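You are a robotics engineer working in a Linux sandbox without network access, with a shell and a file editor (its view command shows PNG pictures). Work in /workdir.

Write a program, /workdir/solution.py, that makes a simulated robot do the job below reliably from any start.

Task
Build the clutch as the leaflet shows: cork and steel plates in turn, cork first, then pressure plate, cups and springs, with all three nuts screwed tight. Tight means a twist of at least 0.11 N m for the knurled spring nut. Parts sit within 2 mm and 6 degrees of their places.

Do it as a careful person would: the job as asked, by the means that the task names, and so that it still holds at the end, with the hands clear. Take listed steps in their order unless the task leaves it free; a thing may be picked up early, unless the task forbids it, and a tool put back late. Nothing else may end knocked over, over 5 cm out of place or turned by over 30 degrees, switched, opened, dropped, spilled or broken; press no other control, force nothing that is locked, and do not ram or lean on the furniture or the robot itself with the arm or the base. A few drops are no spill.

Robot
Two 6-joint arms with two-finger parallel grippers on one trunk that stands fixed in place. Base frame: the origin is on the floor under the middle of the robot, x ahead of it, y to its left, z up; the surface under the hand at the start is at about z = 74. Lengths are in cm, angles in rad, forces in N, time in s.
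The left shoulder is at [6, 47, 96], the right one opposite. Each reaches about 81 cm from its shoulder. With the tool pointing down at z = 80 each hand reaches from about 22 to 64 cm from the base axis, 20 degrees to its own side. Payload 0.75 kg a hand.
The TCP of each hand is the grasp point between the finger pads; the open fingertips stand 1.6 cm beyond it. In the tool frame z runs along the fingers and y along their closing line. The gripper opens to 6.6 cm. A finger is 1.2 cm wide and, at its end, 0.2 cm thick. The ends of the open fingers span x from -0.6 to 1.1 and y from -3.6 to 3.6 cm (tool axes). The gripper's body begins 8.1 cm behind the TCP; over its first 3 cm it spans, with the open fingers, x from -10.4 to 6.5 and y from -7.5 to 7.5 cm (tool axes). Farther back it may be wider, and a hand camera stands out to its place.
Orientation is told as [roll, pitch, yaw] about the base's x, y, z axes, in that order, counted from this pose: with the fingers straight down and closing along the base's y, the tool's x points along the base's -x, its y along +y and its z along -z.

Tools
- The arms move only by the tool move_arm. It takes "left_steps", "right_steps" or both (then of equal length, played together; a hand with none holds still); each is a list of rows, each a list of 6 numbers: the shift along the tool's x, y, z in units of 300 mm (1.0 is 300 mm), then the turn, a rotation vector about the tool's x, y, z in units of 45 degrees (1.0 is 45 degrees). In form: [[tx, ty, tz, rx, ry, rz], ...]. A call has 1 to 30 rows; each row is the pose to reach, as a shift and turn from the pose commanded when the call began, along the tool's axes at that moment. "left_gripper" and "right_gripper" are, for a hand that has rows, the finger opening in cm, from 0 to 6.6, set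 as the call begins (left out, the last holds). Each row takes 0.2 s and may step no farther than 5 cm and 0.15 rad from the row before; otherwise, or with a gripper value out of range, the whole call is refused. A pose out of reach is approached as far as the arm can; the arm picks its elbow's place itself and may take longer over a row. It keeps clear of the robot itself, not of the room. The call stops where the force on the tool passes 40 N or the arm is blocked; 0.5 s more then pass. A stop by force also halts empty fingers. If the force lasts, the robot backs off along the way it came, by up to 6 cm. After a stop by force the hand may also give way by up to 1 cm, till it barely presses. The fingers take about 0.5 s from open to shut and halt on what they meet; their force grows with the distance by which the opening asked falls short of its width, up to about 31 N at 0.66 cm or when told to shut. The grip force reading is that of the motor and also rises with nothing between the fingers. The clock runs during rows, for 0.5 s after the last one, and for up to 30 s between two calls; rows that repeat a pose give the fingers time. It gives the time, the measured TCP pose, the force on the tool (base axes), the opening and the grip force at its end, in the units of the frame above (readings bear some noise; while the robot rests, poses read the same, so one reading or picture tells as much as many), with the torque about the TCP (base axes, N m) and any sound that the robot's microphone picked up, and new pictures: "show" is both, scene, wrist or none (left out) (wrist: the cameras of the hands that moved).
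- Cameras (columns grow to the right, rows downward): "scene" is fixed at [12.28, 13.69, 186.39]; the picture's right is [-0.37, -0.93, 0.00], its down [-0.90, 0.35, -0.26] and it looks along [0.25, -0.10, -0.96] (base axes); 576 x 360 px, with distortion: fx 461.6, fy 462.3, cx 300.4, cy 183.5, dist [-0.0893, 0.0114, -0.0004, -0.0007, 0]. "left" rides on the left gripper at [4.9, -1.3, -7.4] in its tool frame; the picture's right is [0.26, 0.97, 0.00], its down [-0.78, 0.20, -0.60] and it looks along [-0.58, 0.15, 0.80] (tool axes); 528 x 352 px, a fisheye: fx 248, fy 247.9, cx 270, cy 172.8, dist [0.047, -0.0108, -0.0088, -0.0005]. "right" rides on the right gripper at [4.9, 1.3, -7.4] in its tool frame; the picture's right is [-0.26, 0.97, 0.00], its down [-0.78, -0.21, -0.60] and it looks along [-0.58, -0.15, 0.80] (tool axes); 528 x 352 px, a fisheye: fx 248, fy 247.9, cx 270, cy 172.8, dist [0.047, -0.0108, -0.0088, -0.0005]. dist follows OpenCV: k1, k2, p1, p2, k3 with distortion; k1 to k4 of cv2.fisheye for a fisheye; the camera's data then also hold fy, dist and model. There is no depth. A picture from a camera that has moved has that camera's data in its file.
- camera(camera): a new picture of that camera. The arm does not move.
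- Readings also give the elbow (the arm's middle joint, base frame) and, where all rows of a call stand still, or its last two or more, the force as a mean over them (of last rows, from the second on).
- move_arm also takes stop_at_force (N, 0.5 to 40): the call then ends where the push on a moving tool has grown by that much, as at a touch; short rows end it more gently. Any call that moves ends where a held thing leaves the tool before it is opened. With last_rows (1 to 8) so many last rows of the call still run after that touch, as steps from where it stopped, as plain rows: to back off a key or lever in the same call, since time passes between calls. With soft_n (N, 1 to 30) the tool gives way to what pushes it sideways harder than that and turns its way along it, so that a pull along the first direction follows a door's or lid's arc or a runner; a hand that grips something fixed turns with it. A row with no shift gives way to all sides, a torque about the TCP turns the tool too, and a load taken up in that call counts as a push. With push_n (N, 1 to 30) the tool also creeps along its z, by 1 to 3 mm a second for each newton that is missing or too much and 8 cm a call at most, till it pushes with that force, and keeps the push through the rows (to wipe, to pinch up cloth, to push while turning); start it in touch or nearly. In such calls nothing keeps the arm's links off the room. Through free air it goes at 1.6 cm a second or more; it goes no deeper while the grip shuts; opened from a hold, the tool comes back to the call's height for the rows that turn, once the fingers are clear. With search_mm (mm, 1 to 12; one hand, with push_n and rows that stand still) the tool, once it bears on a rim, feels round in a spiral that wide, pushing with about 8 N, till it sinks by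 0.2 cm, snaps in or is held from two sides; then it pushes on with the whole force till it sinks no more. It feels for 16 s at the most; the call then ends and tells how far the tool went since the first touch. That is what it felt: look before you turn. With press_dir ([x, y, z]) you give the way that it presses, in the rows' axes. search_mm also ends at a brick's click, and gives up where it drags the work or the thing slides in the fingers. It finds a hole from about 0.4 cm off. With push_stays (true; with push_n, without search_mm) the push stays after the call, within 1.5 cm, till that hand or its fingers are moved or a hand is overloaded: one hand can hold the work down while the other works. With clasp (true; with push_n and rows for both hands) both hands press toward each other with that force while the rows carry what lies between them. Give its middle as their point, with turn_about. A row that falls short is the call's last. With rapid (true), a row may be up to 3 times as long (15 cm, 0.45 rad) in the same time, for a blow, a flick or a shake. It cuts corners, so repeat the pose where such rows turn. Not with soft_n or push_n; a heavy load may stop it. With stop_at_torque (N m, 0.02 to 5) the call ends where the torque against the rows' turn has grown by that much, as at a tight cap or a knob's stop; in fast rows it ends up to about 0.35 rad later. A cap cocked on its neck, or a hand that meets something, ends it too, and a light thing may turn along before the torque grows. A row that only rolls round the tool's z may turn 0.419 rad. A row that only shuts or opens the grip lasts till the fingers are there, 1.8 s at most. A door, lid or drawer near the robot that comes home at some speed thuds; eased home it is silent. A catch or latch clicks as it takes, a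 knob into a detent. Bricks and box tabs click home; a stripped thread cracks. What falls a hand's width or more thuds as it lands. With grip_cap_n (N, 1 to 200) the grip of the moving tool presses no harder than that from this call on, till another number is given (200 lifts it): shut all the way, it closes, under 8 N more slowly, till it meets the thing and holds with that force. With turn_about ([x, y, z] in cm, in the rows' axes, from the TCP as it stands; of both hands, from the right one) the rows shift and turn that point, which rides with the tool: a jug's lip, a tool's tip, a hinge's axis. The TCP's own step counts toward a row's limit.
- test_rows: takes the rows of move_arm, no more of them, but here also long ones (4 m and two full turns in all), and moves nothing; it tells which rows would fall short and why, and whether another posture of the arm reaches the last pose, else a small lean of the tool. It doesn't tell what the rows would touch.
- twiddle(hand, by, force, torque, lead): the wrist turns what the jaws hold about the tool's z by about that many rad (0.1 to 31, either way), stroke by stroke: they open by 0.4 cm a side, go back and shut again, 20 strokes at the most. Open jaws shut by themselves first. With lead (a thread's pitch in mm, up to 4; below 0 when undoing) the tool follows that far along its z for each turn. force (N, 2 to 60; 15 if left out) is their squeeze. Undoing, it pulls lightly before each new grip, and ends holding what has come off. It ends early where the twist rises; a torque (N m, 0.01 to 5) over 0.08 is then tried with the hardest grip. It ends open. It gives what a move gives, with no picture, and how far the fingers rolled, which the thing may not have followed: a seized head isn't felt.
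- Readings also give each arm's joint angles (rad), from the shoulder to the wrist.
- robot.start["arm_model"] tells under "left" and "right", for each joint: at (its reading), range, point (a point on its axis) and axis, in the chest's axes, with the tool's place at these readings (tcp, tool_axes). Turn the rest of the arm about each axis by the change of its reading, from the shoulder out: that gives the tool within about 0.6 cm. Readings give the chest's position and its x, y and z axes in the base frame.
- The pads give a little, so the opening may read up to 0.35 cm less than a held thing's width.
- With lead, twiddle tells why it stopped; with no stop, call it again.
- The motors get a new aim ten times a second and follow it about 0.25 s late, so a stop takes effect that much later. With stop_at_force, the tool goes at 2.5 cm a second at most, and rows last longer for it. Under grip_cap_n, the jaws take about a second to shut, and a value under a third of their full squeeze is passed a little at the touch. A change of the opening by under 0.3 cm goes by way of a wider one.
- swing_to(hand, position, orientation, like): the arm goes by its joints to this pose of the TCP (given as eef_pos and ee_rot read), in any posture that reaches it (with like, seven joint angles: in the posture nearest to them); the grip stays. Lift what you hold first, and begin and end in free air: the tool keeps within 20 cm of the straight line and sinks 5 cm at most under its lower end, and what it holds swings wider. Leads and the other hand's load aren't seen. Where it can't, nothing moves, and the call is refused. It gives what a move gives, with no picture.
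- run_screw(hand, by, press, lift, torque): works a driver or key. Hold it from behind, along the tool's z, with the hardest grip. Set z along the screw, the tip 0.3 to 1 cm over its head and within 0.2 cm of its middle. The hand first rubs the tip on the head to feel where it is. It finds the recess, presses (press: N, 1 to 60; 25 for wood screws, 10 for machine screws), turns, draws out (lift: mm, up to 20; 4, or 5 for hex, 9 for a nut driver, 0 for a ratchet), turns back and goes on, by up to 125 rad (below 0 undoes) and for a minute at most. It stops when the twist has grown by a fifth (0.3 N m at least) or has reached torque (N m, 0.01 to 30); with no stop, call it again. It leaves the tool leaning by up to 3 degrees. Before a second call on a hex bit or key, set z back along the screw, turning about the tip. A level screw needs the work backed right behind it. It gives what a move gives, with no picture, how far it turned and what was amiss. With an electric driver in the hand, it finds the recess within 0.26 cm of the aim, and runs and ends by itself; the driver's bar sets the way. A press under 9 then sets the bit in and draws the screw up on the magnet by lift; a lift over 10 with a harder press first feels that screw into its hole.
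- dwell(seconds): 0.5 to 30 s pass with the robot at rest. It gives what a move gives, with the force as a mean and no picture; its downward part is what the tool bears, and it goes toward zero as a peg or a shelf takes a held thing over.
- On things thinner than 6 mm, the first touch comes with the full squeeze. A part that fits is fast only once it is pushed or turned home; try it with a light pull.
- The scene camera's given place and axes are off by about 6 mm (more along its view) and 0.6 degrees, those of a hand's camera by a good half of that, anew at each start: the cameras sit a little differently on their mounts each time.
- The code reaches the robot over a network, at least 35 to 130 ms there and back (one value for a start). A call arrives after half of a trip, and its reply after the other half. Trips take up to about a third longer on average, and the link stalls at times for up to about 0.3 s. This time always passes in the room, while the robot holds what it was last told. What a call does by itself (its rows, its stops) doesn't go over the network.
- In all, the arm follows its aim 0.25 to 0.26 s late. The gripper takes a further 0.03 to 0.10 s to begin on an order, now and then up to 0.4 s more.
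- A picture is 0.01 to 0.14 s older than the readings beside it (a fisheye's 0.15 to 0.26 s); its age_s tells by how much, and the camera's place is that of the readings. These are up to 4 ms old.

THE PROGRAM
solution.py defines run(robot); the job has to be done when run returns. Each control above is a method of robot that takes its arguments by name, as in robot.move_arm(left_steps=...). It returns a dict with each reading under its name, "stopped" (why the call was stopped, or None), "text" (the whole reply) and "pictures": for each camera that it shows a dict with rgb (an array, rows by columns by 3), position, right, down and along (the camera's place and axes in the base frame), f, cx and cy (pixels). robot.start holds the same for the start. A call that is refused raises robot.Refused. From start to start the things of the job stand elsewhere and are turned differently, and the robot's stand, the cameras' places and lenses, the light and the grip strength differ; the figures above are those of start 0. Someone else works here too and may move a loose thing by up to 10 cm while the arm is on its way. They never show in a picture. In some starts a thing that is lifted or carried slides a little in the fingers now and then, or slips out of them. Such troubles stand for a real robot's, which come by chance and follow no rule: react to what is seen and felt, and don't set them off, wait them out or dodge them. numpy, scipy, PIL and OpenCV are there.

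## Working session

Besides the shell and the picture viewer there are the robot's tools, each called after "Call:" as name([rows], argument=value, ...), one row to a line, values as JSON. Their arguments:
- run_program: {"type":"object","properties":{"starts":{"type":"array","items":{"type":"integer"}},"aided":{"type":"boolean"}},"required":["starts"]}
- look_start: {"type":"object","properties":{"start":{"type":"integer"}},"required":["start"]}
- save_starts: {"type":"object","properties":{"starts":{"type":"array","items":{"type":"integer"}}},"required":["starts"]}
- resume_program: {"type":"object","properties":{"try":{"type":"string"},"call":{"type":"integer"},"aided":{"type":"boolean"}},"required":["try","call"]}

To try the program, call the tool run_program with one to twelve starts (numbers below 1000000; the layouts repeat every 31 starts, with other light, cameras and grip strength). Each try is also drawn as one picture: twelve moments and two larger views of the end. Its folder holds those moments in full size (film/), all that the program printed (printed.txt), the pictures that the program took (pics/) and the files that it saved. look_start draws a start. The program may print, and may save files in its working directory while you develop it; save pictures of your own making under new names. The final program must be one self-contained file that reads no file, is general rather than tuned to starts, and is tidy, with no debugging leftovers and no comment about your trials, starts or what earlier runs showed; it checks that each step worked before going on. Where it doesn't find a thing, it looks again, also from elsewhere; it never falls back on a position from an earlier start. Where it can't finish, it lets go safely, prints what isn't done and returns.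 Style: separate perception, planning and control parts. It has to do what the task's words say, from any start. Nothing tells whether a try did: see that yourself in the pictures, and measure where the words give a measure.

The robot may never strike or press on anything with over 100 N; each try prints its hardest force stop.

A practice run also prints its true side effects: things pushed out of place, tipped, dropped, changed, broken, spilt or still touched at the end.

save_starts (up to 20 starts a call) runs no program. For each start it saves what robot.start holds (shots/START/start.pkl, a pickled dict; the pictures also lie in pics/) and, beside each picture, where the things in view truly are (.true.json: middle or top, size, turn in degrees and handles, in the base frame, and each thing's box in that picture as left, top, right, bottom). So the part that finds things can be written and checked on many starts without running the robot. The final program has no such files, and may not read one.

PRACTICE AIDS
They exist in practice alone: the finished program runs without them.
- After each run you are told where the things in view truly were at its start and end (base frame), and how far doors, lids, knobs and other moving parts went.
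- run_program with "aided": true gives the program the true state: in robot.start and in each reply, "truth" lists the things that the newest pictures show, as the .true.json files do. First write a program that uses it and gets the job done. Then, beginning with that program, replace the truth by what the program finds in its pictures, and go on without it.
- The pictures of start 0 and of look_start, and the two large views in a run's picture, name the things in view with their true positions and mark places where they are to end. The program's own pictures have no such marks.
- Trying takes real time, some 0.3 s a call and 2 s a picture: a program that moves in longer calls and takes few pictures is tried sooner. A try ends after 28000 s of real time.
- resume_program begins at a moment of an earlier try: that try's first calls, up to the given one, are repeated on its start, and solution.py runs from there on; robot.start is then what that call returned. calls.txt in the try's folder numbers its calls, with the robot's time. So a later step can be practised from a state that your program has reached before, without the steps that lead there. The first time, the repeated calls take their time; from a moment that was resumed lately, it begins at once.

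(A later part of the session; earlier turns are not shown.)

```bash
cd /workdir; cat src/a_geometry.py src/b_shapes.py
```

```text
import itertools
from collections import namedtuple

import cv2
import numpy as np
from scipy.spatial.transform import Rotation

cv2.setNumThreads(1)

TABLE = 74.0
UP = np.array([0.0, 0.0, 1.0])
DOWNWARD = np.diag([-1.0, 1.0, -1.0])
DEG = np.pi / 180
SIDES = {"left": 1, "right": -1}


class Setback(Exception):
    """A step did not work out."""


# --------------------------------------------------------------------------
# Geometry: poses are 4 x 4 matrices, lengths are in cm
# --------------------------------------------------------------------------

def turn(vector):
    return cv2.Rodrigues(np.asarray(vector, float))[0]


def turn_vector(rotation):
    return Rotation.from_matrix(rotation).as_rotvec()


def rot_x(angle):
    c, s = np.cos(angle), np.sin(angle)
    return np.array([[1, 0, 0], [0, c, -s], [0, s, c]])


def rot_y(angle):
    c, s = np.cos(angle), np.sin(angle)
    return np.array([[c, 0, s], [0, 1, 0], [-s, 0, c]])


def rot_z(angle):
    c, s = np.cos(angle), np.sin(angle)
    return np.array([[c, -s, 0], [s, c, 0], [0, 0, 1]])


def pose(rotation=None, place=(0, 0, 0)):
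    matrix = np.eye(4)
    if rotation is not None:
        matrix[:3, :3] = rotation
    matrix[:3, 3] = place
    return matrix


def flat_pose(x, y, z, yaw=0.0):
    return pose(rot_z(yaw), (x, y, z))


def inverse(matrix):
    return pose(matrix[:3, :3].T, -matrix[:3, :3].T @ matrix[:3, 3])


def apply(matrix, points):
    return np.asarray(points) @ matrix[:3, :3].T + matrix[:3, 3]


def step_pose(step):
    """The pose of a shift and a rotation vector."""
    return pose(turn(step[3:]), step[:3])


def step_between(start, end):
    """Shift and rotation vector from one pose to another, in the first one's axes."""
    change = inverse(start) @ end
    return np.r_[change[:3, 3], turn_vector(change[:3, :3])]


def blend(start, end, share):
    return start @ step_pose(share * step_between(start, end))


def shifted(matrix, shift):
    return pose(matrix[:3, :3], matrix[:3, 3] + shift)


def raised(matrix, height):
    return shifted(matrix, height * UP)


def yaw_of(matrix):
    return np.arctan2(matrix[1, 0] - matrix[0, 1], matrix[0, 0] + matrix[1, 1])


def lean_of(matrix):
    """Angle between a pose's z axis and the vertical."""
    return np.arccos(np.clip(matrix[2, 2], -1, 1))


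def wrap(angle, period=2 * np.pi):
    return (angle + period / 2) % period - period / 2


def unit(vector):
    return vector / (np.linalg.norm(vector, axis=-1, keepdims=True) + 1e-12)


def apart(a, b):
    """Horizontal distance between two poses."""
    return np.hypot(*(a[:2, 3] - b[:2, 3]))


def heading(angle):
    return np.array([np.cos(angle), np.sin(angle), 0.0])


def box_distance(points, low, high):
    """Signed distance from points to an axis-aligned box."""
    excess = np.maximum(np.asarray(low) - points, points - np.asarray(high))
    return np.linalg.norm(np.maximum(excess, 0), axis=-1) + np.minimum(excess.max(-1), 0)


def cylinder_distance(points, radius, low, high):
    """Signed distance from points to a cylinder about the z axis."""
    across = np.hypot(points[..., 0], points[..., 1]) - radius
    along = np.maximum(low - points[..., 2], points[..., 2] - high)
    outside = np.hypot(np.maximum(across, 0), np.maximum(along, 0))
    return outside + np.minimum(np.maximum(across, along), 0)


class Linkage:
    """Kinematics of one arm.

    Its joints are heading, shoulder (from upright), elbow (from straight),
    forearm roll, wrist pitch and wrist roll.
    """

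    def __init__(self, model, chest):
        points = np.array(model["point"])
        self.shoulder = points[1] + chest
        self.upper = np.linalg.norm(points[3] - points[1])
        self.fore = np.linalg.norm(points[5] - points[3])
        self.hand = np.linalg.norm(model["tcp"] - points[5])

    def forward(self, q):
        upper = rot_z(q[0]) @ rot_y(q[1])
        fore = upper @ rot_y(q[2])
        hand = fore @ rot_z(q[3]) @ rot_y(q[4]) @ rot_z(q[5])
        reach = self.upper * upper[:, 2] + self.fore * fore[:, 2] + self.hand * hand[:, 2]
        return pose(hand, self.shoulder + reach)

    def axes(self, q):
        """The direction of each joint's axis and a point on it."""
        turns, frame = [], np.eye(3)
        for angle, about in zip(q, (rot_z, rot_y, rot_y, rot_z, rot_y, rot_z)):
            frame = frame @ about(angle)
            turns.append(frame)
        elbow = self.shoulder + self.upper * turns[1][:, 2]
        wrist = elbow + self.fore * turns[2][:, 2]
        return (np.array([frame[:, k] for frame, k in zip(turns, (2, 1, 1, 2, 1, 2))]),
                np.array([self.shoulder, self.shoulder, elbow, wrist, wrist, wrist]))

    def joints(self, tool, least_elbow=0.0):
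        """The joints for a pose, or for the nearest one that leaves the elbow so much bent."""
        wrist = tool[:3, 3] - self.hand * tool[:3, 2] - self.shoulder
        cosine = (wrist @ wrist - self.upper ** 2 - self.fore ** 2) / (2 * self.upper * self.fore)
        elbow = np.arccos(np.clip(cosine, -1, np.cos(least_elbow)))
        shoulder = np.arctan2(np.hypot(wrist[0], wrist[1]), wrist[2]) - np.arctan2(
            self.fore * np.sin(elbow), self.upper + self.fore * np.cos(elbow))
        bearing = np.arctan2(wrist[1], wrist[0])
        hand = (rot_z(bearing) @ rot_y(shoulder + elbow)).T @ tool[:3, :3]
        return np.array([bearing, shoulder, elbow, np.arctan2(hand[1, 2], hand[0, 2]),
                         np.arccos(np.clip(hand[2, 2], -1, 1)),
                         np.arctan2(hand[2, 1], -hand[2, 0])])

    def levers(self, q):
        """How far the hand lies out from the shoulder, the elbow and the wrist, in arm lengths."""
        hand = 0.4 * self.hand * (np.sin(q[1] + q[2]) * np.cos(q[4])
                                  + np.cos(q[1] + q[2]) * np.sin(q[4]) * np.cos(q[3]))
        fore = hand + self.fore * np.sin(q[1] + q[2])
        return np.array([fore + self.upper * np.sin(q[1]), fore, hand]) / (self.upper + self.fore)


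# --------------------------------------------------------------------------
# Perception: the shapes of things, as the edges that an eye sees of them
#
# edges(eye) gives points, tangents and whether each is in sight, all in the
# thing's own frame.
# --------------------------------------------------------------------------

def arc(radius, height, count, start=0.0, end=2 * np.pi, centre=(0, 0)):
    angle = start + (np.arange(count) + 0.5) / count * (end - start)
    cos, sin, zero = np.cos(angle), np.sin(angle), np.zeros(count)
    return (np.c_[centre[0] + radius * cos, centre[1] + radius * sin, zero + height],
            np.c_[-sin, cos, zero])


def line(start, end, count):
    start, end = np.array(start, float), np.array(end, float)
    share = (np.arange(count)[:, None] + 0.5) / count
    return start + share * (end - start), np.tile(unit(end - start), (count, 1))


def joined(pieces):
    return tuple(np.concatenate(column) for column in zip(*pieces))


def repeated(pieces, count, first=0.0):
    """Edges copied evenly round the z axis."""
    points, tangents = joined(pieces)
    turns = [rot_z(first + 2 * np.pi * k / count).T for k in range(count)]
    return joined([(points @ r, tangents @ r) for r in turns])


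def rectangle(low, high, height, count):
    corners = [(low[0], low[1]), (high[0], low[1]), (high[0], high[1]), (low[0], high[1])]
    return joined([line((*corners[k - 1], height), (*corners[k], height), count) for k in range(4)])


def flanks(eye, radius, low, high, count, centre=(0, 0)):
    """The two outline edges of an upright cylinder."""
    offset = eye[:2] - np.asarray(centre)
    spread = np.arccos(min(radius / (np.hypot(*offset) + 1e-9), 1.0))
    bearing = np.arctan2(offset[1], offset[0])
    feet = [centre + radius * heading(bearing + side * spread)[:2] for side in (-1, 1)]
    return joined([line((*foot, low), (*foot, high), count) for foot in feet])


def sight_at(points, eye, height):
    """Where the lines of sight from points to the eye pass a height."""
    share = (height - points[:, 2]) / (eye[2] - points[:, 2])
    return points + share[:, None] * (eye - points)


def everything(edges):
    return (*edges, np.ones(len(edges[0]), bool))


def screened(screens, place, points, eye):
    """Whether any of some things hides each point of a shape that stands at a place."""
    hidden = np.zeros(len(points), bool)
    for screen in screens:
        local = inverse(screen.pose) @ place
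        hidden |= screen.shape.hides(apply(local, points), apply(local, eye))
    return hidden


class Thing:
    """Something in the room: its shape and where it was last seen."""

    def __init__(self, shape, place):
        self.shape, self.pose = shape, place


class Screened:
    """A shape near a place, less the edges that other things hide from one camera."""

    def __init__(self, shape, place, screens, camera):
        eye = apply(inverse(place), camera[:3, 3])
        self.shape, self.open = shape, ~screened(screens, place, shape.edges(eye)[0], eye)

    def edges(self, eye):
        points, tangents, seen = self.shape.edges(eye)
        return points, tangents, seen & self.open


class Fingertips:
    """The outlines of the two fingertips, in the tool's frame."""

    far, near, end, thick = -0.15, 0.8, 1.6, 0.27
    far_slope, near_slope, toe_in, back_slope = 0.36, 0.207, 0.1, 0.415

    def __init__(self, gap):
        self.gap = gap

    def corners(self, side, rise):
        """Far and near corners of the pad, then of the back, at a height over the tip."""
        pad = self.gap / 2 + self.toe_in * rise
        back = self.gap / 2 + min(self.thick + self.back_slope * rise, 2.5)
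        return np.array([(x, side * y, self.end - rise) for y in (pad, back) for x in (
            self.far - self.far_slope * rise, self.near + self.near_slope * rise)])

    def edges(self, eye):
        pieces = []
        for side in (-1, 1):
            tip, upper = self.corners(side, 0), self.corners(side, 2.5)
            pieces += [line(tip[0], tip[1], 10), line(tip[0], upper[0], 14), line(tip[3], upper[3], 14)]
        return everything(joined(pieces))

    def hulls(self):
        """Convex pieces that enclose the fingers."""
        for side in (-1, 1):
            yield np.r_[self.corners(side, 0), self.corners(side, 5.4)]
            yield np.r_[self.corners(side, 4), self.corners(side, 8.5)]
            yield np.array([(x, side * (self.gap / 2 + y), z) for y in (0.4, 2.45) for x, z in (
                (1.8, -3.8), (2.65, -4.6), (2.95, -5.2), (2.9, -5.9), (2.2, -7.5), (0, -7.5))])


class Tray:
    """A white board with four pairs of rails; its frame lies on the table amid the rails."""

    name, size = "tray", 24.0
    half_depth, inner, outer, top, peg_top = 13.55, 19.65, 13.45, 1.4, 2.3
    rail_top, rail_half_length, rail_half_width, rail_spacing = 2.3, 5.5, 0.3, 2.2
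    slot_x, slot_y = 6.8, 6.9

    def __init__(self, side):
        self.side = side

    def bounds(self):
        ends = sorted((self.side * self.outer, -self.side * self.inner))
        return np.array([-self.half_depth, ends[0]]), np.array([self.half_depth, ends[1]])

    def slots(self):
        return np.array([(x * self.slot_x, y * self.slot_y) for x in (-1, 1) for y in (-1, 1)])

    def rails(self):
        return np.array([slot + (0, side * self.rail_spacing) for slot in self.slots() for side in (-1, 1)])

    def pegs(self):
        return np.array([(x, -16.8 * self.side) for x in np.linspace(-10.4, 10.4, 4 + self.side)])

    def distance(self, points):
        low, high = self.bounds()
        rail = np.array([self.rail_half_length, self.rail_half_width, self.rail_top])
        rails = box_distance(points[:, None] - np.c_[self.rails(), np.zeros(8)], -rail, rail)
        pegs = cylinder_distance(points[:, None] - np.c_[self.pegs(), np.zeros(4 + self.side)], 0.25, 0, self.peg_top)
        return np.c_[box_distance(points, (*low, 0), (*high, self.top)), rails, pegs].min(axis=1)

    def outline(self):
        rails = [line((x - 3, y, 0), (x + 3, y, 0), 8) for x, y in self.rails()]
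        return joined([rectangle(*self.bounds(), 0, 50)] + rails)

    def edges(self, eye):
        pieces = [rectangle(*self.bounds(), self.top, 50)]
        for x, y in self.rails():
            for side in (-1, 1):
                edge = y + side * self.rail_half_width
                pieces.append(line((x - 2.4, edge, self.rail_top), (x + 2.4, edge, self.rail_top), 5))
        return everything(joined(pieces))


class Leaflet:
    """A board that leans back on a stand; its frame lies amid its lower edge, with x to the back."""

    name, size = "leaflet", 38.0
    half_width, length, lean, foot = 21.0, 29.7, 30 * DEG, 0.7

    def board(self):
        return pose(rot_y(self.lean), (0, 0, self.foot))

    def corners(self):
        return apply(self.board(), [(0, side * self.half_width, rise) for side, rise in (
            (-1, 0), (1, 0), (1, self.length), (-1, self.length))])

    def edges(self, eye):
        corners = self.corners()
        return everything(joined([line(corners[k - 1], corners[k], 40) for k in range(4)]))

    def distance(self, points):
        return box_distance(apply(inverse(self.board()), points),
                            (0, -self.half_width, -10), (25, self.half_width, self.length))


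class Part:
    """What the loose parts share: they are round and reach from `bottom` to `top` along their z."""

    def hides(self, points, eye):
        """Whether the part lies between each point and the eye."""
        hidden = np.zeros(len(points), bool)
        for height in np.linspace(self.bottom, self.top, 2 + int((self.top - self.bottom) / 0.5)):
            between = (height - points[:, 2]) * np.sign(eye[2] - height) > 0.08
            hidden |= between & (self.distance(sight_at(points, eye, height)) < 0.08)
        return hidden

    def extent(self):
        """Points round the part's widest."""
        return np.concatenate([arc(self.size - 0.3, height, 12)[0] for height in (self.bottom, self.top)])


class Plate(Part):
    """What the plates share; a plate's frame lies on its top."""

    size, top, reversible, least_support, drop = 5.7, 0.0, False, 0.3, 0.1

    @property
    def bottom(self):
        return -self.thick

    def outline(self):
        return joined([arc(self.inner, 0, 60), arc(self.outer, 0, 80)])

    def distance(self, points):
        return np.maximum(cylinder_distance(points, self.outer, -self.thick, 0),
                          self.inner - np.hypot(points[:, 0], points[:, 1]))


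class CorkPlate(Plate):
    """A ring with six outer tabs and eighteen cork pads."""

    name, symmetry = "cork plate", 6
    inner, outer, thick = 3.75, 5.08, 0.3
    tab_end, tab_half_width = 5.56, 0.585
    pad_inner, pad_outer, pad_half_angle = 3.76, 5.04, 8 * DEG

    def edges(self, eye):
        half, inside, outside = self.pad_half_angle, self.pad_inner, self.pad_outer
        pad = [arc(outside, 0, 4, -half, half), arc(inside, 0, 3, -half, half)]
        pad += [line((inside + 0.1) * heading(a), (outside - 0.1) * heading(a), 3) for a in (-half, half)]
        width, level = self.tab_half_width, -0.08
        tab = [arc(self.tab_end, level, 5, -0.08, 0.08)]
        tab += [line((outside + 0.1, y, level), (self.tab_end - 0.1, y, level), 2) for y in (-width, width)]
        return everything(joined([repeated(pad, 18), repeated(tab, 6)]))


class SteelPlate(Plate):
    """A ring with six inner teeth."""

    name, symmetry = "steel plate", 6
    inner, outer, thick = 3.61, 4.955, 0.2
    tooth_end, tooth_half_width = 3.31, 0.4

    def edges(self, eye):
        width = self.tooth_half_width
        sector = [arc(self.inner, 0, 14, 0.16, np.pi / 3 - 0.16), arc(self.tooth_end, 0, 5, -0.09, 0.09),
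                  arc(self.outer, 0, 22, 0, np.pi / 3)]
        sector += [line((self.tooth_end + 0.05, y, 0), (self.inner - 0.08, y, 0), 3) for y in (-width, width)]
        return everything(repeated(sector, 6))


class PressurePlate(Plate):
    """A red disc with three holes and a knob."""

    name, symmetry = "pressure plate", 3
    outer, thick = 5.1, 0.38
    hole, hole_circle, knob, top = 0.84, 2.11, 0.6, 1.2

    def holes(self):
        return np.array([self.hole_circle * heading(k * 2 * np.pi / 3) for k in range(3)])

    def outline(self):
        return arc(self.outer, 0, 90)

    def distance(self, points):
        off_holes = np.linalg.norm(points[:, None, :2] - self.holes()[:, :2], axis=2).min(axis=1)
        return np.minimum(np.maximum(cylinder_distance(points, self.outer, -self.thick, 0), self.hole - off_holes),
                          cylinder_distance(points, self.knob, 0, self.top))

    def edges(self, eye):
        holes = repeated([arc(self.hole, 0, 24, centre=(self.hole_circle, 0))], 3)
        points, tangents = joined([arc(self.outer, 0, 90), holes])
        rim = np.arange(len(points)) < 90
        outward = np.c_[tangents[:, 1], -tangents[:, 0]] * np.where(rim, 1, -1)[:, None]
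        side_shows = np.sum(outward * (eye - points)[:, :2], axis=1) > 0
        points[side_shows, 2] = -self.thick
        seen = np.ones(len(points), bool)
        for height in (0.4, 0.8, self.top):
            seen &= np.hypot(*sight_at(points, eye, height)[:, :2].T) > self.knob + 0.1
        return points, tangents, seen


class Basket:
    """The slotted basket with hub and studs on its blue base; its frame lies on the table."""

    name, symmetry, size = "clutch basket", 1, 12.0
    base_x, base_y, base_top = 7.6, 6.8, 1.5
    gear, floor = 6.4, 4.2
    wall_inner, wall_outer, wall_top, wall_shoulder = 5.21, 5.6, 6.73, 6.6
    slot_half_width, slot_mouth = 0.66, 0.95
    hub_inner, hub_outer, hub_top, hub_ribs = 3.03, 3.3, 5.95, 3.62
    stud, stud_circle, stud_top, first_stud = 0.25, 2.11, 8.6, np.pi / 2

    def __init__(self):
        self.mounted = []

    @property
    def level(self):
        """The height of the plates put in so far."""
        return max([self.floor] + [part.pose[2, 3] for part in self.mounted if isinstance(part.shape, Plate)])

    def studs(self):
        return np.array([self.stud_circle * heading(self.first_stud + k * 2 * np.pi / 3)[:2] for k in range(3)])

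    def outline(self):
        return joined([arc(self.wall_outer, 0, 60), arc(self.wall_inner, 0, 40)])

    def off_slot(self, points):
        """How far points lie from the middle of the nearest slot."""
        angle = wrap(np.arctan2(points[..., 1], points[..., 0]), np.pi / 3)
        return np.abs(np.hypot(points[..., 0], points[..., 1]) * np.sin(angle))

    def distance(self, points):
        """A rough distance, for a hand that passes by."""
        return np.minimum.reduce([
            box_distance(points, (-self.base_x, -self.base_y, 0), (self.base_x, self.base_y, self.base_top)),
            cylinder_distance(points, self.gear + 0.2, 0, self.floor),
            cylinder_distance(points, self.wall_outer, 0, self.wall_top),
            cylinder_distance(points, self.stud_circle + 0.8, 0, self.stud_top + 0.5)])

    def close_distance(self, points, but=None):
        """The distance for fingers that reach in; `but` leaves out one stud with what is on it."""
        radius = np.hypot(points[:, 0], points[:, 1])
        wall = np.maximum.reduce([cylinder_distance(points, self.wall_outer, 0, self.wall_top),
                                  self.wall_inner - radius, self.slot_half_width + 0.1 - self.off_slot(points)])
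        hub = np.maximum(cylinder_distance(points, self.hub_outer, 0, self.hub_top), self.hub_inner - radius)
        others = [centre for k, centre in enumerate(self.studs()) if k != but]
        studs = [cylinder_distance(points - (*centre, 0), self.stud, 0, self.stud_top) for centre in others]
        parts = [part.shape.distance(apply(inverse(part.pose), points)) for part in self.mounted
                 if but is None or np.hypot(*(part.pose[:2, 3] - self.studs()[but])) > 1]
        return np.minimum.reduce([wall, hub, cylinder_distance(points, self.gear, 0, self.floor)] + studs + parts)

    def stud_edges(self, eye, lowest):
        pieces = []
        for centre in self.studs():
            pieces += [flanks(eye, self.stud, lowest, self.stud_top - 0.2, 8, centre),
                       arc(self.stud, self.stud_top, 8, centre=centre)]
        return joined(pieces)

    def wall_edges(self):
        mouth, half = self.slot_mouth / self.wall_outer + 0.02, self.slot_half_width
        sector = [arc(self.wall_outer, self.wall_top, 20, mouth, np.pi / 3 - mouth),
                  arc(self.wall_inner, self.wall_shoulder, 8, mouth, np.pi / 3 - mouth)]
        for radius, y in itertools.product((self.wall_inner, self.wall_outer), (-half, half)):
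            x = np.sqrt(radius ** 2 - y ** 2)
            sector.append(line((x, y, self.floor + 0.1), (x, y, self.wall_shoulder - 0.1), 6))
        return repeated(sector, 6)

    def solid(self, points):
        radius, height = np.hypot(points[..., 0], points[..., 1]), points[..., 2]
        top = np.interp(radius, (self.wall_inner, self.wall_outer), (self.wall_shoulder, self.wall_top))
        wall = ((radius > self.wall_inner + 0.02) & (radius < self.wall_outer - 0.02)
                & (height < top - 0.02) & (self.off_slot(points) > self.slot_half_width + 0.02))
        hub = (radius > self.hub_inner + 0.02) & (radius < self.hub_outer - 0.02) & (height < self.hub_top - 0.02)
        pack = (radius < self.wall_inner) & (height < self.level - 0.1)
        return wall | hub | pack | ((radius < self.gear) & (height < self.floor - 0.1))

    def hides(self, points, eye):
        sight = (eye - points) / np.maximum(eye[2] - points[:, 2:], 1.0)
        rises = np.linspace(0.2, 2.45, 22) ** 2
        hidden = self.solid(points[:, None] + rises[None, :, None] * sight[:, None]).any(axis=1)
        return hidden | screened(self.mounted[7:], np.eye(4), points, eye)

    def edges(self, eye):
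        points, tangents = joined([
            rectangle((-self.base_x, -self.base_y), (self.base_x, self.base_y), self.base_top, 24),
            self.wall_edges(), self.stud_edges(eye, 6.0),
            arc(self.hub_inner, self.hub_top, 60), arc(self.hub_outer, self.hub_top, 60)])
        return points, tangents, ~self.hides(points, eye)


class Sleeve(Part):
    """What cups, springs and nuts share: a round body with a bore; its frame lies at its middle."""

    size, symmetry, least_support = 1.5, 0, 0.2

    @property
    def rim(self):
        return max(self.radius, self.face)

    @property
    def top(self):
        return self.length / 2

    @property
    def bottom(self):
        return -self.length / 2

    def edges(self, eye):
        half, upper = self.length / 2, eye[2] > 0 or self.reversible
        near = np.sign(eye[2]) * half
        bearing = np.arctan2(eye[1], eye[0])
        front = self.face if upper else self.radius - self.bevel
        points, tangents = joined([
            arc(front, near, 24), arc(self.bore if upper else self.lower_bore, near, 16),
            arc(self.radius if upper else self.rim, np.sign(near) * (self.bevel - half), 24,
                bearing - np.pi, bearing + np.pi),
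            flanks(eye, self.radius, -half + 0.15, half - 0.15, 10)])
        seen = np.ones(len(points), bool)
        for height, radius in ((near, front), (0.5 * near, self.radius), (-0.6 * near, self.radius)):
            behind = (height - points[:, 2]) * near > 0.05
            seen &= ~behind | (np.hypot(*sight_at(points, eye, height)[:, :2].T) > radius - 0.02)
        return points, tangents, seen

    def distance(self, points):
        return cylinder_distance(points, self.rim, -self.length / 2, self.length / 2)


class Cup(Sleeve):
    name = "spring cup"
    radius, face, length, bore, lower_bore, bevel = 0.81, 1.05, 2.0, 0.73, 0.35, 0.05
    flange, floor, grip, drop, reversible = 0.2, 0.12, 0.1, 0.8, False


class Spring(Sleeve):
    name = "spring"
    radius, face, length, bore, bevel = 0.62, 0.62, 3.0, 0.48, 0.0
    grip, drop, reversible = 0.45, 1.3, True


class Nut(Sleeve):
    name = "nut"
    radius, face, length, bore, bevel = 0.74, 0.68, 1.6, 0.33, 0.08
    grip, drop, reversible = 0.45, 0.0, True
```

```bash
cd /workdir; cat src/c_vision.py src/d_calibration.py src/e_scene.py
```

```text
# --------------------------------------------------------------------------
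# Perception: pictures, and fitting shapes to them
# --------------------------------------------------------------------------

Fit = namedtuple("Fit", "pose information support count")
WIDE_SPREADS = (8, 6, 5, 4, 3, 2, 1.5, 1, 0.8)


class Picture:
    """One picture of a hand's fisheye camera, taken from the pose `camera`."""

    def __init__(self, data, camera):
        self.camera = camera
        self.focal = np.array([data["f"], data["fy"]], np.float32)
        self.centre = np.array([data["cx"], data["cy"]], np.float32)
        self.lens = [float(k) for k in data["dist"]]
        self.colour = cv2.GaussianBlur(data["rgb"].astype(np.float32), (0, 0), 0.5)
        self.slope_x = cv2.Scharr(self.colour, -1, 1, 0, scale=1 / 32)
        self.slope_y = cv2.Scharr(self.colour, -1, 0, 1, scale=1 / 32)
        lit = (data["rgb"].max(axis=2) > 12).astype(np.uint8)
        rim = cv2.convexHull(cv2.findNonZero(cv2.erode(lit, np.ones((3, 3), np.uint8))))
        self.free = cv2.fillConvexPoly(np.zeros_like(lit), rim, 1)
        self.free = cv2.erode(self.free, np.ones((5, 5), np.uint8), borderValue=0)
        grain = np.linalg.norm(self.slope_x, axis=2)[self.free > 0]
        self.faint = max(3.0, 3.0 * np.percentile(grain, 40))
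        self.directions = {}

    def distorted(self, angle):
        square, k = angle * angle, self.lens
        return 1 + square * (k[0] + square * (k[1] + square * (k[2] + square * k[3])))

    def pixels(self, points):
        """Pixels of points given in the camera's frame."""
        radius = np.hypot(points[..., 0], points[..., 1]) + 1e-9
        angle = np.minimum(np.arctan2(radius, points[..., 2]), 1.35)
        return points[..., :2] * (angle * self.distorted(angle) / radius)[..., None] * self.focal + self.centre

    def project(self, points):
        """Pixels of points given in the base frame."""
        return self.pixels(apply(inverse(self.camera), points))

    def rays(self, pixels):
        """Directions of pixels in the base frame."""
        flat = (np.asarray(pixels, float) - self.centre) / self.focal
        radius = np.linalg.norm(flat, axis=-1) + 1e-9
        angle = radius
        for _ in range(6):
            angle = radius / self.distorted(np.minimum(angle, 1.35))
        rays = np.concatenate([flat * (np.sin(angle) / radius)[..., None], np.cos(angle)[..., None]], -1)
        return rays @ self.camera[:3, :3].T

    def on_level(self, pixels, height):
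        """Where pixels lie if they show something at this height."""
        rays = self.rays(pixels)
        length = (height - self.camera[2, 3]) / np.minimum(rays[..., 2], -1e-3)
        return self.camera[:3, 3] + rays * length[..., None]

    def eye_in(self, frame):
        return apply(inverse(frame), self.camera[:3, 3])

    def hide(self, hull, margin=3):
        """Leaves out what a convex body, given by its corners in the base frame, covers."""
        share = np.linspace(0, 1, 4)[:, None, None, None]
        points = hull[None, :, None] * share + hull[None, None, :] * (1 - share)
        outline = cv2.convexHull(np.round(self.project(points.reshape(-1, 3))).astype(np.int32))
        cv2.fillConvexPoly(self.free, outline, 0)
        cv2.polylines(self.free, [outline], True, 0, 2 * margin)

    def shows(self, pixels):
        return sample(self.free, pixels, cv2.INTER_NEAREST) > 0

    def edge_directions(self, blur):
        if blur not in self.directions:
            self.directions[blur] = edge_directions(self.slope_x, self.slope_y, self.free, self.faint, blur)
        return self.directions[blur]


class LevelView:
    """A patch of a picture laid out on a level plane: rows run along x, columns along y."""

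    def __init__(self, picture, centre, reach, pitch):
        count = int(reach / pitch)
        steps = np.arange(-count, count + 1, dtype=np.float32) * pitch
        self.points = np.stack(np.broadcast_arrays(
            centre[0] + steps[:, None], centre[1] + steps[None, :], np.float32(centre[2])), -1).astype(np.float32)
        pixels = picture.project(self.points)
        self.pitch, self.faint = pitch, picture.faint
        self.free = picture.shows(pixels).astype(np.float32)
        shrink = pitch * picture.focal[0] / np.linalg.norm(picture.camera[:3, 3] - centre)
        self.colour = sample(cv2.GaussianBlur(picture.colour, (0, 0), 0.3 * shrink + 0.1), pixels)

    def matches(self, outline, yaws, blur, count):
        """The poses at which a flat line drawing best matches the picture's edges."""
        field = edge_directions(cv2.Scharr(self.colour, -1, 0, 1, scale=1 / 32),
                                cv2.Scharr(self.colour, -1, 1, 0, scale=1 / 32),
                                self.free, self.faint, blur / self.pitch)
        layers = [np.ascontiguousarray(field[..., 0]), np.ascontiguousarray(field[..., 1]), self.free]
        scores = []
        for yaw in yaws:
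            points, tangents = (rows @ rot_z(yaw).T for rows in outline)
            cells = np.round(points[:, :2] / self.pitch).astype(int)
            half = np.abs(cells).max(axis=0)
            stencil = np.zeros((3, *(2 * half + 1)), np.float32)
            x, y = tangents[:, 0], tangents[:, 1]
            for layer, values in zip(stencil, (y * y - x * x, -2 * x * y, 1)):
                np.add.at(layer, tuple((cells + half).T), values)
            even, odd, shown = (cv2.filter2D(layer, -1, kernel, borderType=cv2.BORDER_CONSTANT)
                                for layer, kernel in zip(layers, stencil))
            scores.append((even + odd) / (shown + 0.4 * len(points)))
        best, which = np.max(scores, axis=0), np.argmax(scores, axis=0)
        size = 2 * int(max(2 * blur, 0.6) / self.pitch) + 1
        peaks = np.argwhere(best >= cv2.dilate(best, np.ones((size, size), np.uint8)))
        peaks = peaks[np.argsort(-best[tuple(peaks.T)])][:count]
        return [(best[i, j], flat_pose(*self.points[i, j], yaws[which[i, j]])) for i, j in peaks]


def edge_directions(slope_x, slope_y, free, faint, blur):
    """Cosine and sine of twice the direction across the edges, weighted by their presence."""
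    xx, yy, xy = (np.einsum("ijk,ijk->ij", a, b) for a, b in (
        (slope_x, slope_x), (slope_y, slope_y), (slope_x, slope_y)))
    weight = free / (xx + yy + np.float32(2 * faint ** 2))
    return cv2.GaussianBlur(np.dstack([(xx - yy) * weight, 2 * xy * weight]), (0, 0), blur)


def sample(image, pixels, method=cv2.INTER_LINEAR):
    grid = np.ascontiguousarray(pixels, np.float32)
    grid = grid.reshape(-1, 1, 2) if grid.ndim < 3 else grid.reshape(-1, *grid.shape[-2:])
    return cv2.remap(image, grid, None, method).reshape(pixels.shape[:-1] + image.shape[2:])


def disc(radius):
    steps = np.arange(-int(radius), int(radius) + 1)
    return (np.hypot(steps[:, None], steps) <= radius).astype(np.float32)


def edge_scores(picture, shape, poses, blur=1.5):
    """How well a shape's edges match the picture at each of some poses close to each other."""
    poses = np.asarray(poses)
    points, tangents, seen = shape.edges(picture.eye_in(poses[len(poses) // 2]))
    keep = np.flatnonzero(seen)[::1 + seen.sum() // 260]
    points, tangents, scores = points[keep].astype(np.float32), tangents[keep].astype(np.float32), []
    for local in np.array_split((inverse(picture.camera) @ poses).astype(np.float32), 1 + len(poses) // 300):
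        turns = local[:, :3, :3].transpose(0, 2, 1)
        places = points @ turns + local[:, None, :3, 3]
        pixels = picture.pixels(places)
        x, y = np.moveaxis(picture.pixels(places + 0.02 * tangents @ turns) - pixels, -1, 0)
        field = sample(picture.edge_directions(blur), pixels)
        match = (field[..., 0] * (y * y - x * x) - field[..., 1] * 2 * x * y) / (x * x + y * y + 1e-9)
        scores.append(match.sum(axis=1) / (picture.shows(pixels).sum(axis=1) + 0.25 * len(keep)))
    return np.concatenate(scores)


def slid(start, reach, spacing, yaws=(0.0,)):
    """Poses on a level grid round a pose, each turned about its own z by the yaws."""
    count = int(round(reach / spacing))
    shifts = np.arange(-count, count + 1) * spacing
    turned = np.array([start @ pose(rot_z(yaw)) for yaw in yaws])
    poses = np.tile(turned, (len(shifts), len(shifts), 1, 1, 1))
    poses[..., 0, 3] += shifts[:, None, None]
    poses[..., 1, 3] += shifts[None, :, None]
    return poses.reshape(-1, 4, 4)


def edge_offsets(picture, place, points, tangents, spread):
    """Looks across each model edge for the picture's edges.

    Gives the offsets in pixels, their weights, how the offsets answer a step of the
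    shape, and how well each point is borne out where it stands.
    """
    local = inverse(picture.camera) @ place
    places = apply(local, points)
    pixels = picture.pixels(places)
    motion = np.stack([(picture.pixels(places + 1e-3 * local[:3, k]) - pixels) / 1e-3 for k in range(3)], -1)
    along = unit(np.einsum("nij,nj->ni", motion, tangents))
    across = np.c_[along[:, 1], -along[:, 0]]
    pull = np.einsum("ni,nij->nj", across, motion)
    reach = 2.5 * spread + 1.5
    offsets = np.linspace(-reach, reach, 2 * int(min(reach / 0.5, max(12, reach))) + 1)
    probes = pixels[:, None] + offsets[None, :, None] * across[:, None]
    slope_x, slope_y = sample(picture.slope_x, probes), sample(picture.slope_y, probes)
    normal = np.linalg.norm(slope_x * across[:, :1, None] + slope_y * across[:, 1:, None], axis=2)
    skew = np.linalg.norm(slope_x * along[:, :1, None] + slope_y * along[:, 1:, None], axis=2)
    before, here, after = normal[:, :-2], normal[:, 1:-1], normal[:, 2:]
    peak = (here > before) & (here >= after) & picture.shows(probes)[:, 1:-1]
    nudge = np.clip(0.5 * (after - before) / np.maximum(2 * here - before - after, 1e-6), -0.5, 0.5)
    found = offsets[1:-1] + nudge * (offsets[1] - offsets[0])
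    strength = peak * np.maximum(here ** 2 - 3 * skew[:, 1:-1] ** 2, 0)
    strength /= strength + picture.faint ** 2 + 0.1 * strength.max(axis=1, keepdims=True)
    chance = strength * np.exp(-0.5 * (found / spread) ** 2)
    total = chance.sum(axis=1) + 1e-9
    mean = (chance * found).sum(axis=1) / total
    variance = (chance * found ** 2).sum(axis=1) / total - mean ** 2
    weight = total / (total + 0.25) / (variance + 0.15 + 0.1 * spread ** 2)
    borne = (strength * np.exp(-0.5 * (found / 0.7) ** 2)).max(axis=1)
    return mean, weight, np.c_[pull, np.cross(points, pull)], borne


def doubt(shift, rise, lean, spin):
    """Information matrix of a guessed pose from its spreads in cm and degrees."""
    return np.diag(1 / np.array([shift, shift, rise, lean * DEG, lean * DEG, spin * DEG]) ** 2)


def in_axes(information, rotation):
    """An information matrix for a frame whose axes are the columns of a rotation."""
    both = np.kron(np.eye(2), rotation)
    return both.T @ information @ both


def fit_shape(picture, shape, guess, prior, spreads=(2.5, 2, 1.5, 1, 0.8, 0.7), start=None):
    """Draws a shape onto the picture's edges; `prior` tells how far the guess is trusted."""
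    place = guess if start is None else start
    for spread in spreads:
        points, tangents, seen = shape.edges(picture.eye_in(place))
        seen = seen & picture.shows(picture.project(apply(place, points)))
        if seen.sum() < 8:
            return Fit(guess, np.zeros((6, 6)), 0.0, 0)
        for _ in range(2):
            offset, weight, answer, borne = edge_offsets(picture, place, points[seen], tangents[seen], spread)
            weighted = 0.15 * answer.T * weight
            information = weighted @ answer
            step = np.linalg.solve(information + prior, weighted @ offset + prior @ step_between(place, guess))
            place = place @ step_pose(step)
    return Fit(place, information, borne.mean(), int(seen.sum()))


def find_fingertips(picture, tool, gap):
    """Fits the fingertips near where the tool is thought to be."""
    shape, shifts = Fingertips(gap), np.arange(-0.8, 0.81, 0.1)
    poses = tool @ np.array([pose(None, shift) for shift in itertools.product(shifts, shifts, shifts[2::3])])
    return fit_shape(picture, shape, tool, doubt(0.3, 0.3, 0.35, 0.35),
                     start=poses[np.argmax(edge_scores(picture, shape, poses, 2))])


def merit(fit):
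    """How surely a fit shows its shape: well borne out along much of its edges."""
    return fit.support * fit.count / (fit.count + 25)


def find_tray(picture, tray, centre, reach):
    """Looks for a tray near a point on the table; the camera's pose may be far off."""
    view = LevelView(picture, centre + tray.top * UP, reach + tray.size, 0.4)
    matches = view.matches(tray.outline(), np.arange(-20, 21, 4) * DEG, 0.7, 2)
    return max((fit_shape(picture, tray, raised(place, -tray.top), doubt(2, 2, 4, 3), WIDE_SPREADS)
                for _, place in matches), key=merit)


def find_leaflet(picture, leaflet, guess):
    poses = slid(guess, 16, 1.0, np.arange(-16, 17, 4) * DEG)
    best = np.argsort(-edge_scores(picture, leaflet, poses, 4))[:40:8]
    return max((fit_shape(picture, leaflet, poses[k], doubt(2, 0.3, 0.5, 3), WIDE_SPREADS) for k in best), key=merit)


def turned_fit(picture, shape, guess, prior):
    """Fits a round shape whose centre is about known but not its turn."""
    period = 2 * np.pi / shape.symmetry
    poses = slid(guess, 0.2, 0.2, np.arange(-period / 2, period / 2, 3 * DEG))
    start = poses[np.argmax(edge_scores(picture, shape, poses, 1.0))]
    return fit_shape(picture, shape, start, prior)


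def find_plates(picture, shape, centre, reach, count, prior):
    """Fits of a kind of plate that lies about level with a point and within reach of it."""
    view = LevelView(picture, centre, reach + 6, 0.16)
    return [turned_fit(picture, shape, place, prior)
            for score, place in view.matches(shape.outline(), [0.0], 0.16, count) if score > 0.12]


def nearby_fit(picture, shape, guess, prior, reach=0.6):
    """Fits a shape that lies close to a guess."""
    poses = slid(guess, reach, 0.15, (-2 * DEG, 0, 2 * DEG))
    return fit_shape(picture, shape, guess, prior, start=poses[np.argmax(edge_scores(picture, shape, poses))])


def find_basket(picture, basket, centre, reach):
    """Looks for the basket near a point on the table: first for its blue base, then for its wall."""
    view = LevelView(picture, centre + basket.base_top * UP, reach + 8, 0.4)
    blue = view.free * (view.colour[..., 2] > 1.2 * view.colour[..., 0] + 4)
    around = cv2.filter2D(blue, -1, disc(9.5 / view.pitch), borderType=cv2.BORDER_CONSTANT)
    base = view.points[around >= 0.9 * around.max()].mean(axis=0)
    view = LevelView(picture, np.array([*base[:2], TABLE + basket.wall_top]), 11, 0.16)
    fits = [turned_fit(picture, basket, raised(place, -basket.wall_top), doubt(0.6, 0.5, 1, 3))
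            for _, place in view.matches(basket.outline(), [0.0], 0.16, 3)]
    best = max(fits, key=merit)
    return max((fit_shape(picture, basket, best.pose @ pose(rot_z(k * np.pi / 3)), doubt(0.6, 0.5, 1, 3))
                for k in range(6)), key=merit)


# --------------------------------------------------------------------------
# Perception: how far the hands and their cameras truly are from the readings
# --------------------------------------------------------------------------

Sighting = namedtuple("Sighting", "hand joints landmark view covariance")
Shot = namedtuple("Shot", "hand joints gap data")


def read_tool(reply, hand):
    rotation = Rotation.from_euler("xyz", reply[hand + "_ee_rot"]).as_matrix()
    return pose(rotation @ DOWNWARD, reply[hand + "_eef_pos"])


def read_camera(data):
    rotation = Rotation.from_matrix(np.c_[data["right"], data["down"], data["along"]])
    return pose(rotation.as_matrix(), data["position"])


def swings(axes, points, frame):
    """The steps of a frame, in its own axes, for turns about some axes through points."""
    return np.c_[np.cross(axes, frame[:3, 3] - points) @ frame[:3, :3], axes @ frame[:3, :3]].T


class Calibration:
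    """Fits each arm's errors to its sightings of landmarks that stand on the table.

    An arm has six joint offsets, three sags under its weight and six errors of its camera's mount.
    """

    SAGGING = [1, 2, 4]
    SPREADS = np.r_[[3 * DEG] * 6, [0.5 * DEG] * 3, [0.3] * 3, [0.35 * DEG] * 3]
    JOINT_NOISE = 0.0015
    MOST_SIGHTINGS = 90

    def __init__(self, start):
        self.linkage, self.mount, self.errors, self.prior = {}, {}, {}, {}
        self.sightings = []
        for hand, side in SIDES.items():
            self.linkage[hand] = linkage = Linkage(start["arm_model"][hand], np.array(start["chest position"]))
            self.mount[hand] = inverse(read_tool(start, hand)) @ read_camera(start["pictures"][hand])
            self.errors[hand] = np.zeros(15)
            information = np.diag(self.SPREADS ** -2)
            usual = pose(DOWNWARD, (42, 25 * side, 85))
            tip = swings(*linkage.axes(linkage.joints(usual)), usual)[:3] / 0.7
            information[:6, :6] += tip.T @ tip
            self.prior[hand] = information, np.zeros(15)

    def offsets(self, hand, joints):
        offsets = self.errors[hand][:6].copy()
        offsets[self.SAGGING] += self.errors[hand][6:9] * self.linkage[hand].levers(joints)
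        return offsets

    def tool(self, hand, joints):
        """The true pose of a tool at these joint readings."""
        return self.linkage[hand].forward(joints + self.offsets(hand, joints))

    def lens(self, hand):
        """The camera's pose in its tool's frame."""
        return self.mount[hand] @ step_pose(self.errors[hand][9:])

    def joints(self, hand, tool, least_elbow=0.0):
        """The joint readings at which a tool truly has this pose."""
        true = self.linkage[hand].joints(tool, least_elbow)
        return true - self.offsets(hand, true - self.offsets(hand, true))

    def picture(self, shot):
        """A shot as a picture at its true pose, with the fingers masked out."""
        tool = self.tool(shot.hand, shot.joints)
        picture = Picture(shot.data, tool @ self.lens(shot.hand))
        for hull in Fingertips(shot.gap).hulls():
            picture.hide(apply(tool, hull))
        return picture

    def learn_mount(self, shot):
        """Finds how the camera sits from the fingertips in its picture."""
        mount = self.mount[shot.hand]
        fit = find_fingertips(Picture(shot.data, mount), np.eye(4), shot.gap)
        if fit.support < 0.5:
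            return False
        errors = step_between(mount, inverse(fit.pose) @ mount)
        answer = self.mount_answer(mount, np.eye(4))
        information = answer.T @ fit.information @ answer + np.diag(self.SPREADS[9:] ** -2)
        self.errors[shot.hand][9:] = self.prior[shot.hand][1][9:] = errors
        self.prior[shot.hand][0][9:, 9:] = information
        return True

    @staticmethod
    def mount_answer(camera, seen):
        axes = camera[:3, :3].T
        return np.c_[np.r_[(axes @ seen[:3, :3]).T, np.zeros((3, 3))], swings(axes, camera[:3, 3], seen)]

    def note(self, shot, picture, landmark, fit):
        covariance = np.linalg.inv(fit.information + doubt(5, 5, 10, 10))
        view = inverse(picture.camera) @ fit.pose
        self.sightings.append(Sighting(shot.hand, shot.joints, landmark, view, covariance))
        if len(self.sightings) > self.MOST_SIGHTINGS:
            self.sightings.pop(self.most_redundant())

    def most_redundant(self):
        joints = np.array([sighting.joints for sighting in self.sightings])
        same = np.array([[a.landmark is b.landmark and a.hand == b.hand for a in self.sightings]
                         for b in self.sightings])
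        distance = np.linalg.norm(joints[:, None] - joints[None], axis=2)
        return int(np.argmin(np.where(np.triu(same, 1), distance, np.inf).min(axis=1)))

    def linearised(self, sighting):
        """A sighting's miss, its weight, and how it answers the arm's errors and the landmark's place."""
        hand, joints, linkage = sighting.hand, sighting.joints, self.linkage[sighting.hand]
        true = joints + self.offsets(hand, joints)
        camera = linkage.forward(true) @ self.lens(hand)
        seen = camera @ sighting.view
        by_joints = swings(*linkage.axes(true), seen)
        by_arm = np.c_[by_joints, by_joints[:, self.SAGGING] * linkage.levers(joints),
                       self.mount_answer(camera, seen)]
        by_landmark = -np.eye(6)[:, [0, 1, 5]]
        weight = np.linalg.inv(sighting.covariance + self.JOINT_NOISE ** 2 * by_joints @ by_joints.T
                               + np.linalg.inv(doubt(0.03, 0.04, 0.08, 0.08)))
        return step_between(seen, sighting.landmark.pose), weight, np.c_[by_arm, by_landmark]

    def solve(self, rounds=2):
        landmarks = list({id(sighting.landmark): sighting.landmark for sighting in self.sightings}.values())
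        first = {hand: 15 * k for k, hand in enumerate(SIDES)}
        size = 30 + 3 * len(landmarks)
        for remaining in reversed(range(rounds)):
            information, pull = 1e-6 * np.eye(size), np.zeros(size)
            for hand, (prior, mean) in self.prior.items():
                span = slice(first[hand], first[hand] + 15)
                information[span, span] += prior
                pull[span] += prior @ (mean - self.errors[hand])
            for sighting in self.sightings:
                miss, weight, answer = self.linearised(sighting)
                weight = weight / (1 + miss @ weight @ miss / (20 * 3 ** remaining))
                columns = np.r_[first[sighting.hand] + np.arange(15),
                                30 + 3 * landmarks.index(sighting.landmark) + np.arange(3)]
                information[np.ix_(columns, columns)] += answer.T @ weight @ answer
                pull[columns] += answer.T @ weight @ miss
            step = np.linalg.solve(information, pull)
            for hand in SIDES:
                self.errors[hand] += step[first[hand]:first[hand] + 15]
            for landmark, (x, y, yaw) in zip(landmarks, step[30:].reshape(-1, 3)):
                landmark.pose = landmark.pose @ flat_pose(x, y, 0, yaw)


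# --------------------------------------------------------------------------
# Perception: what is where
# --------------------------------------------------------------------------

def standing(place):
    return flat_pose(place[0, 3], place[1, 3], TABLE, yaw_of(place))


class Scene:
    """The things on the table as they were last seen."""

    def __init__(self, start):
        self.calibration = Calibration(start)
        self.trays, self.basket, self.leaflet, self.parts = {}, None, None, []

    def things(self):
        return [*self.trays.values(), *filter(None, (self.basket, self.leaflet)), *self.parts]

    def support(self, point):
        """The height of the table or the tray under a point."""
        for tray in self.trays.values():
            if box_distance(apply(inverse(tray.pose), point)[:2], *tray.shape.bounds()) < 0:
                return TABLE + Tray.top
        return TABLE

    def refit(self, picture, part, reach):
        """Fits a loose part anew within reach of its last place."""
        shape, last = part.shape, part.pose
        if isinstance(shape, Plate):
            fits = find_plates(picture, shape, last[:3, 3], reach, 2, doubt(0.5, 0.2, 1, 4))
            fit = max(fits, key=merit, default=Fit(last, None, 0.0, 0))
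            turned = fit.pose @ pose(rot_z(-np.round(yaw_of(inverse(last) @ fit.pose) * shape.symmetry / (2 * np.pi))
                                           * 2 * np.pi / shape.symmetry))
            return fit._replace(pose=turned)
        poses = slid(last, reach, 0.1)
        start = poses[np.argmax(edge_scores(picture, shape, poses, 1.2))]
        lying = abs(last[2, 2]) < 0.7
        prior = in_axes(doubt(0.4, 0.1, 0.5, 6 if lying else 0.5), last[:3, :3])
        return fit_shape(picture, shape, start, prior, (1.5, 1, 0.8, 0.7))

    def refit_held(self, picture, tool, shape, held):
        """Fits a part in the fingers anew; it can only have slid between the pads."""
        spreads = np.array([0.25, 0.06, 0.2, 1.5 * DEG, 3 * DEG, 1.5 * DEG])
        prior = in_axes(np.diag(spreads ** -2), held[:3, :3])
        steps = np.arange(-0.4, 0.41, 0.1)
        poses = np.array([tool @ pose(None, (x, 0, z)) @ held for x in steps for z in steps[::2]])
        start = poses[np.argmax(edge_scores(picture, shape, poses, 1.5))]
        return fit_shape(picture, shape, tool @ held, prior, (2, 1.5, 1, 0.8, 0.7), start)

    def refit_basket(self, picture, screens=(), settled=False):
        """Fits the basket anew; `settled` tells that it was just seen from about here."""
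        basket = self.basket
        shape = Screened(basket.shape, basket.pose, screens, picture.camera)
        if settled:
            fit = fit_shape(picture, shape, basket.pose, doubt(0.08, 0.08, 0.3, 0.4), (1.5, 1, 0.8, 0.7))
        else:
            fit = nearby_fit(picture, shape, basket.pose, doubt(0.3, 0.2, 0.5, 1))
        if fit.support > 0.4 and fit.count > 25:
            basket.pose = fit.pose
        return fit

    def seat_fit(self, picture, seat):
        """Finds a part at or over its seat, level or tipped; the pose is in the basket's frame."""
        shape, frame = seat.shape, self.basket.pose
        if isinstance(shape, Plate):
            hang = max(Basket.hub_top + shape.thick - seat.pose[2, 3], 0.35)
            guesses = [seat.pose, raised(seat.pose, hang)] + [
                shifted(pose(turn(hang / 7.8 * heading(k * np.pi / 3))) @ pose(seat.pose[:3, :3]), seat.pose[:3, 3] + 0.63 * hang * UP)
                for k in range(6)]
            prior = doubt(0.2, 0.2, 2, 3)
        else:
            guesses = [raised(seat.pose, rise) for rise in np.arange(0, 4.1, 0.4)]
            prior = doubt(0.1, 0.3, 2, 1)
        fits = [fit_shape(picture, Screened(shape, frame @ guess, [self.basket], picture.camera), frame @ guess, prior,
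                          (2, 1.2, 0.8, 0.7)) for guess in guesses]
        note('  seat fits', np.array([merit(fit) for fit in fits]))
        fit = max(fits, key=merit)
        return fit._replace(pose=inverse(frame) @ fit.pose)
```

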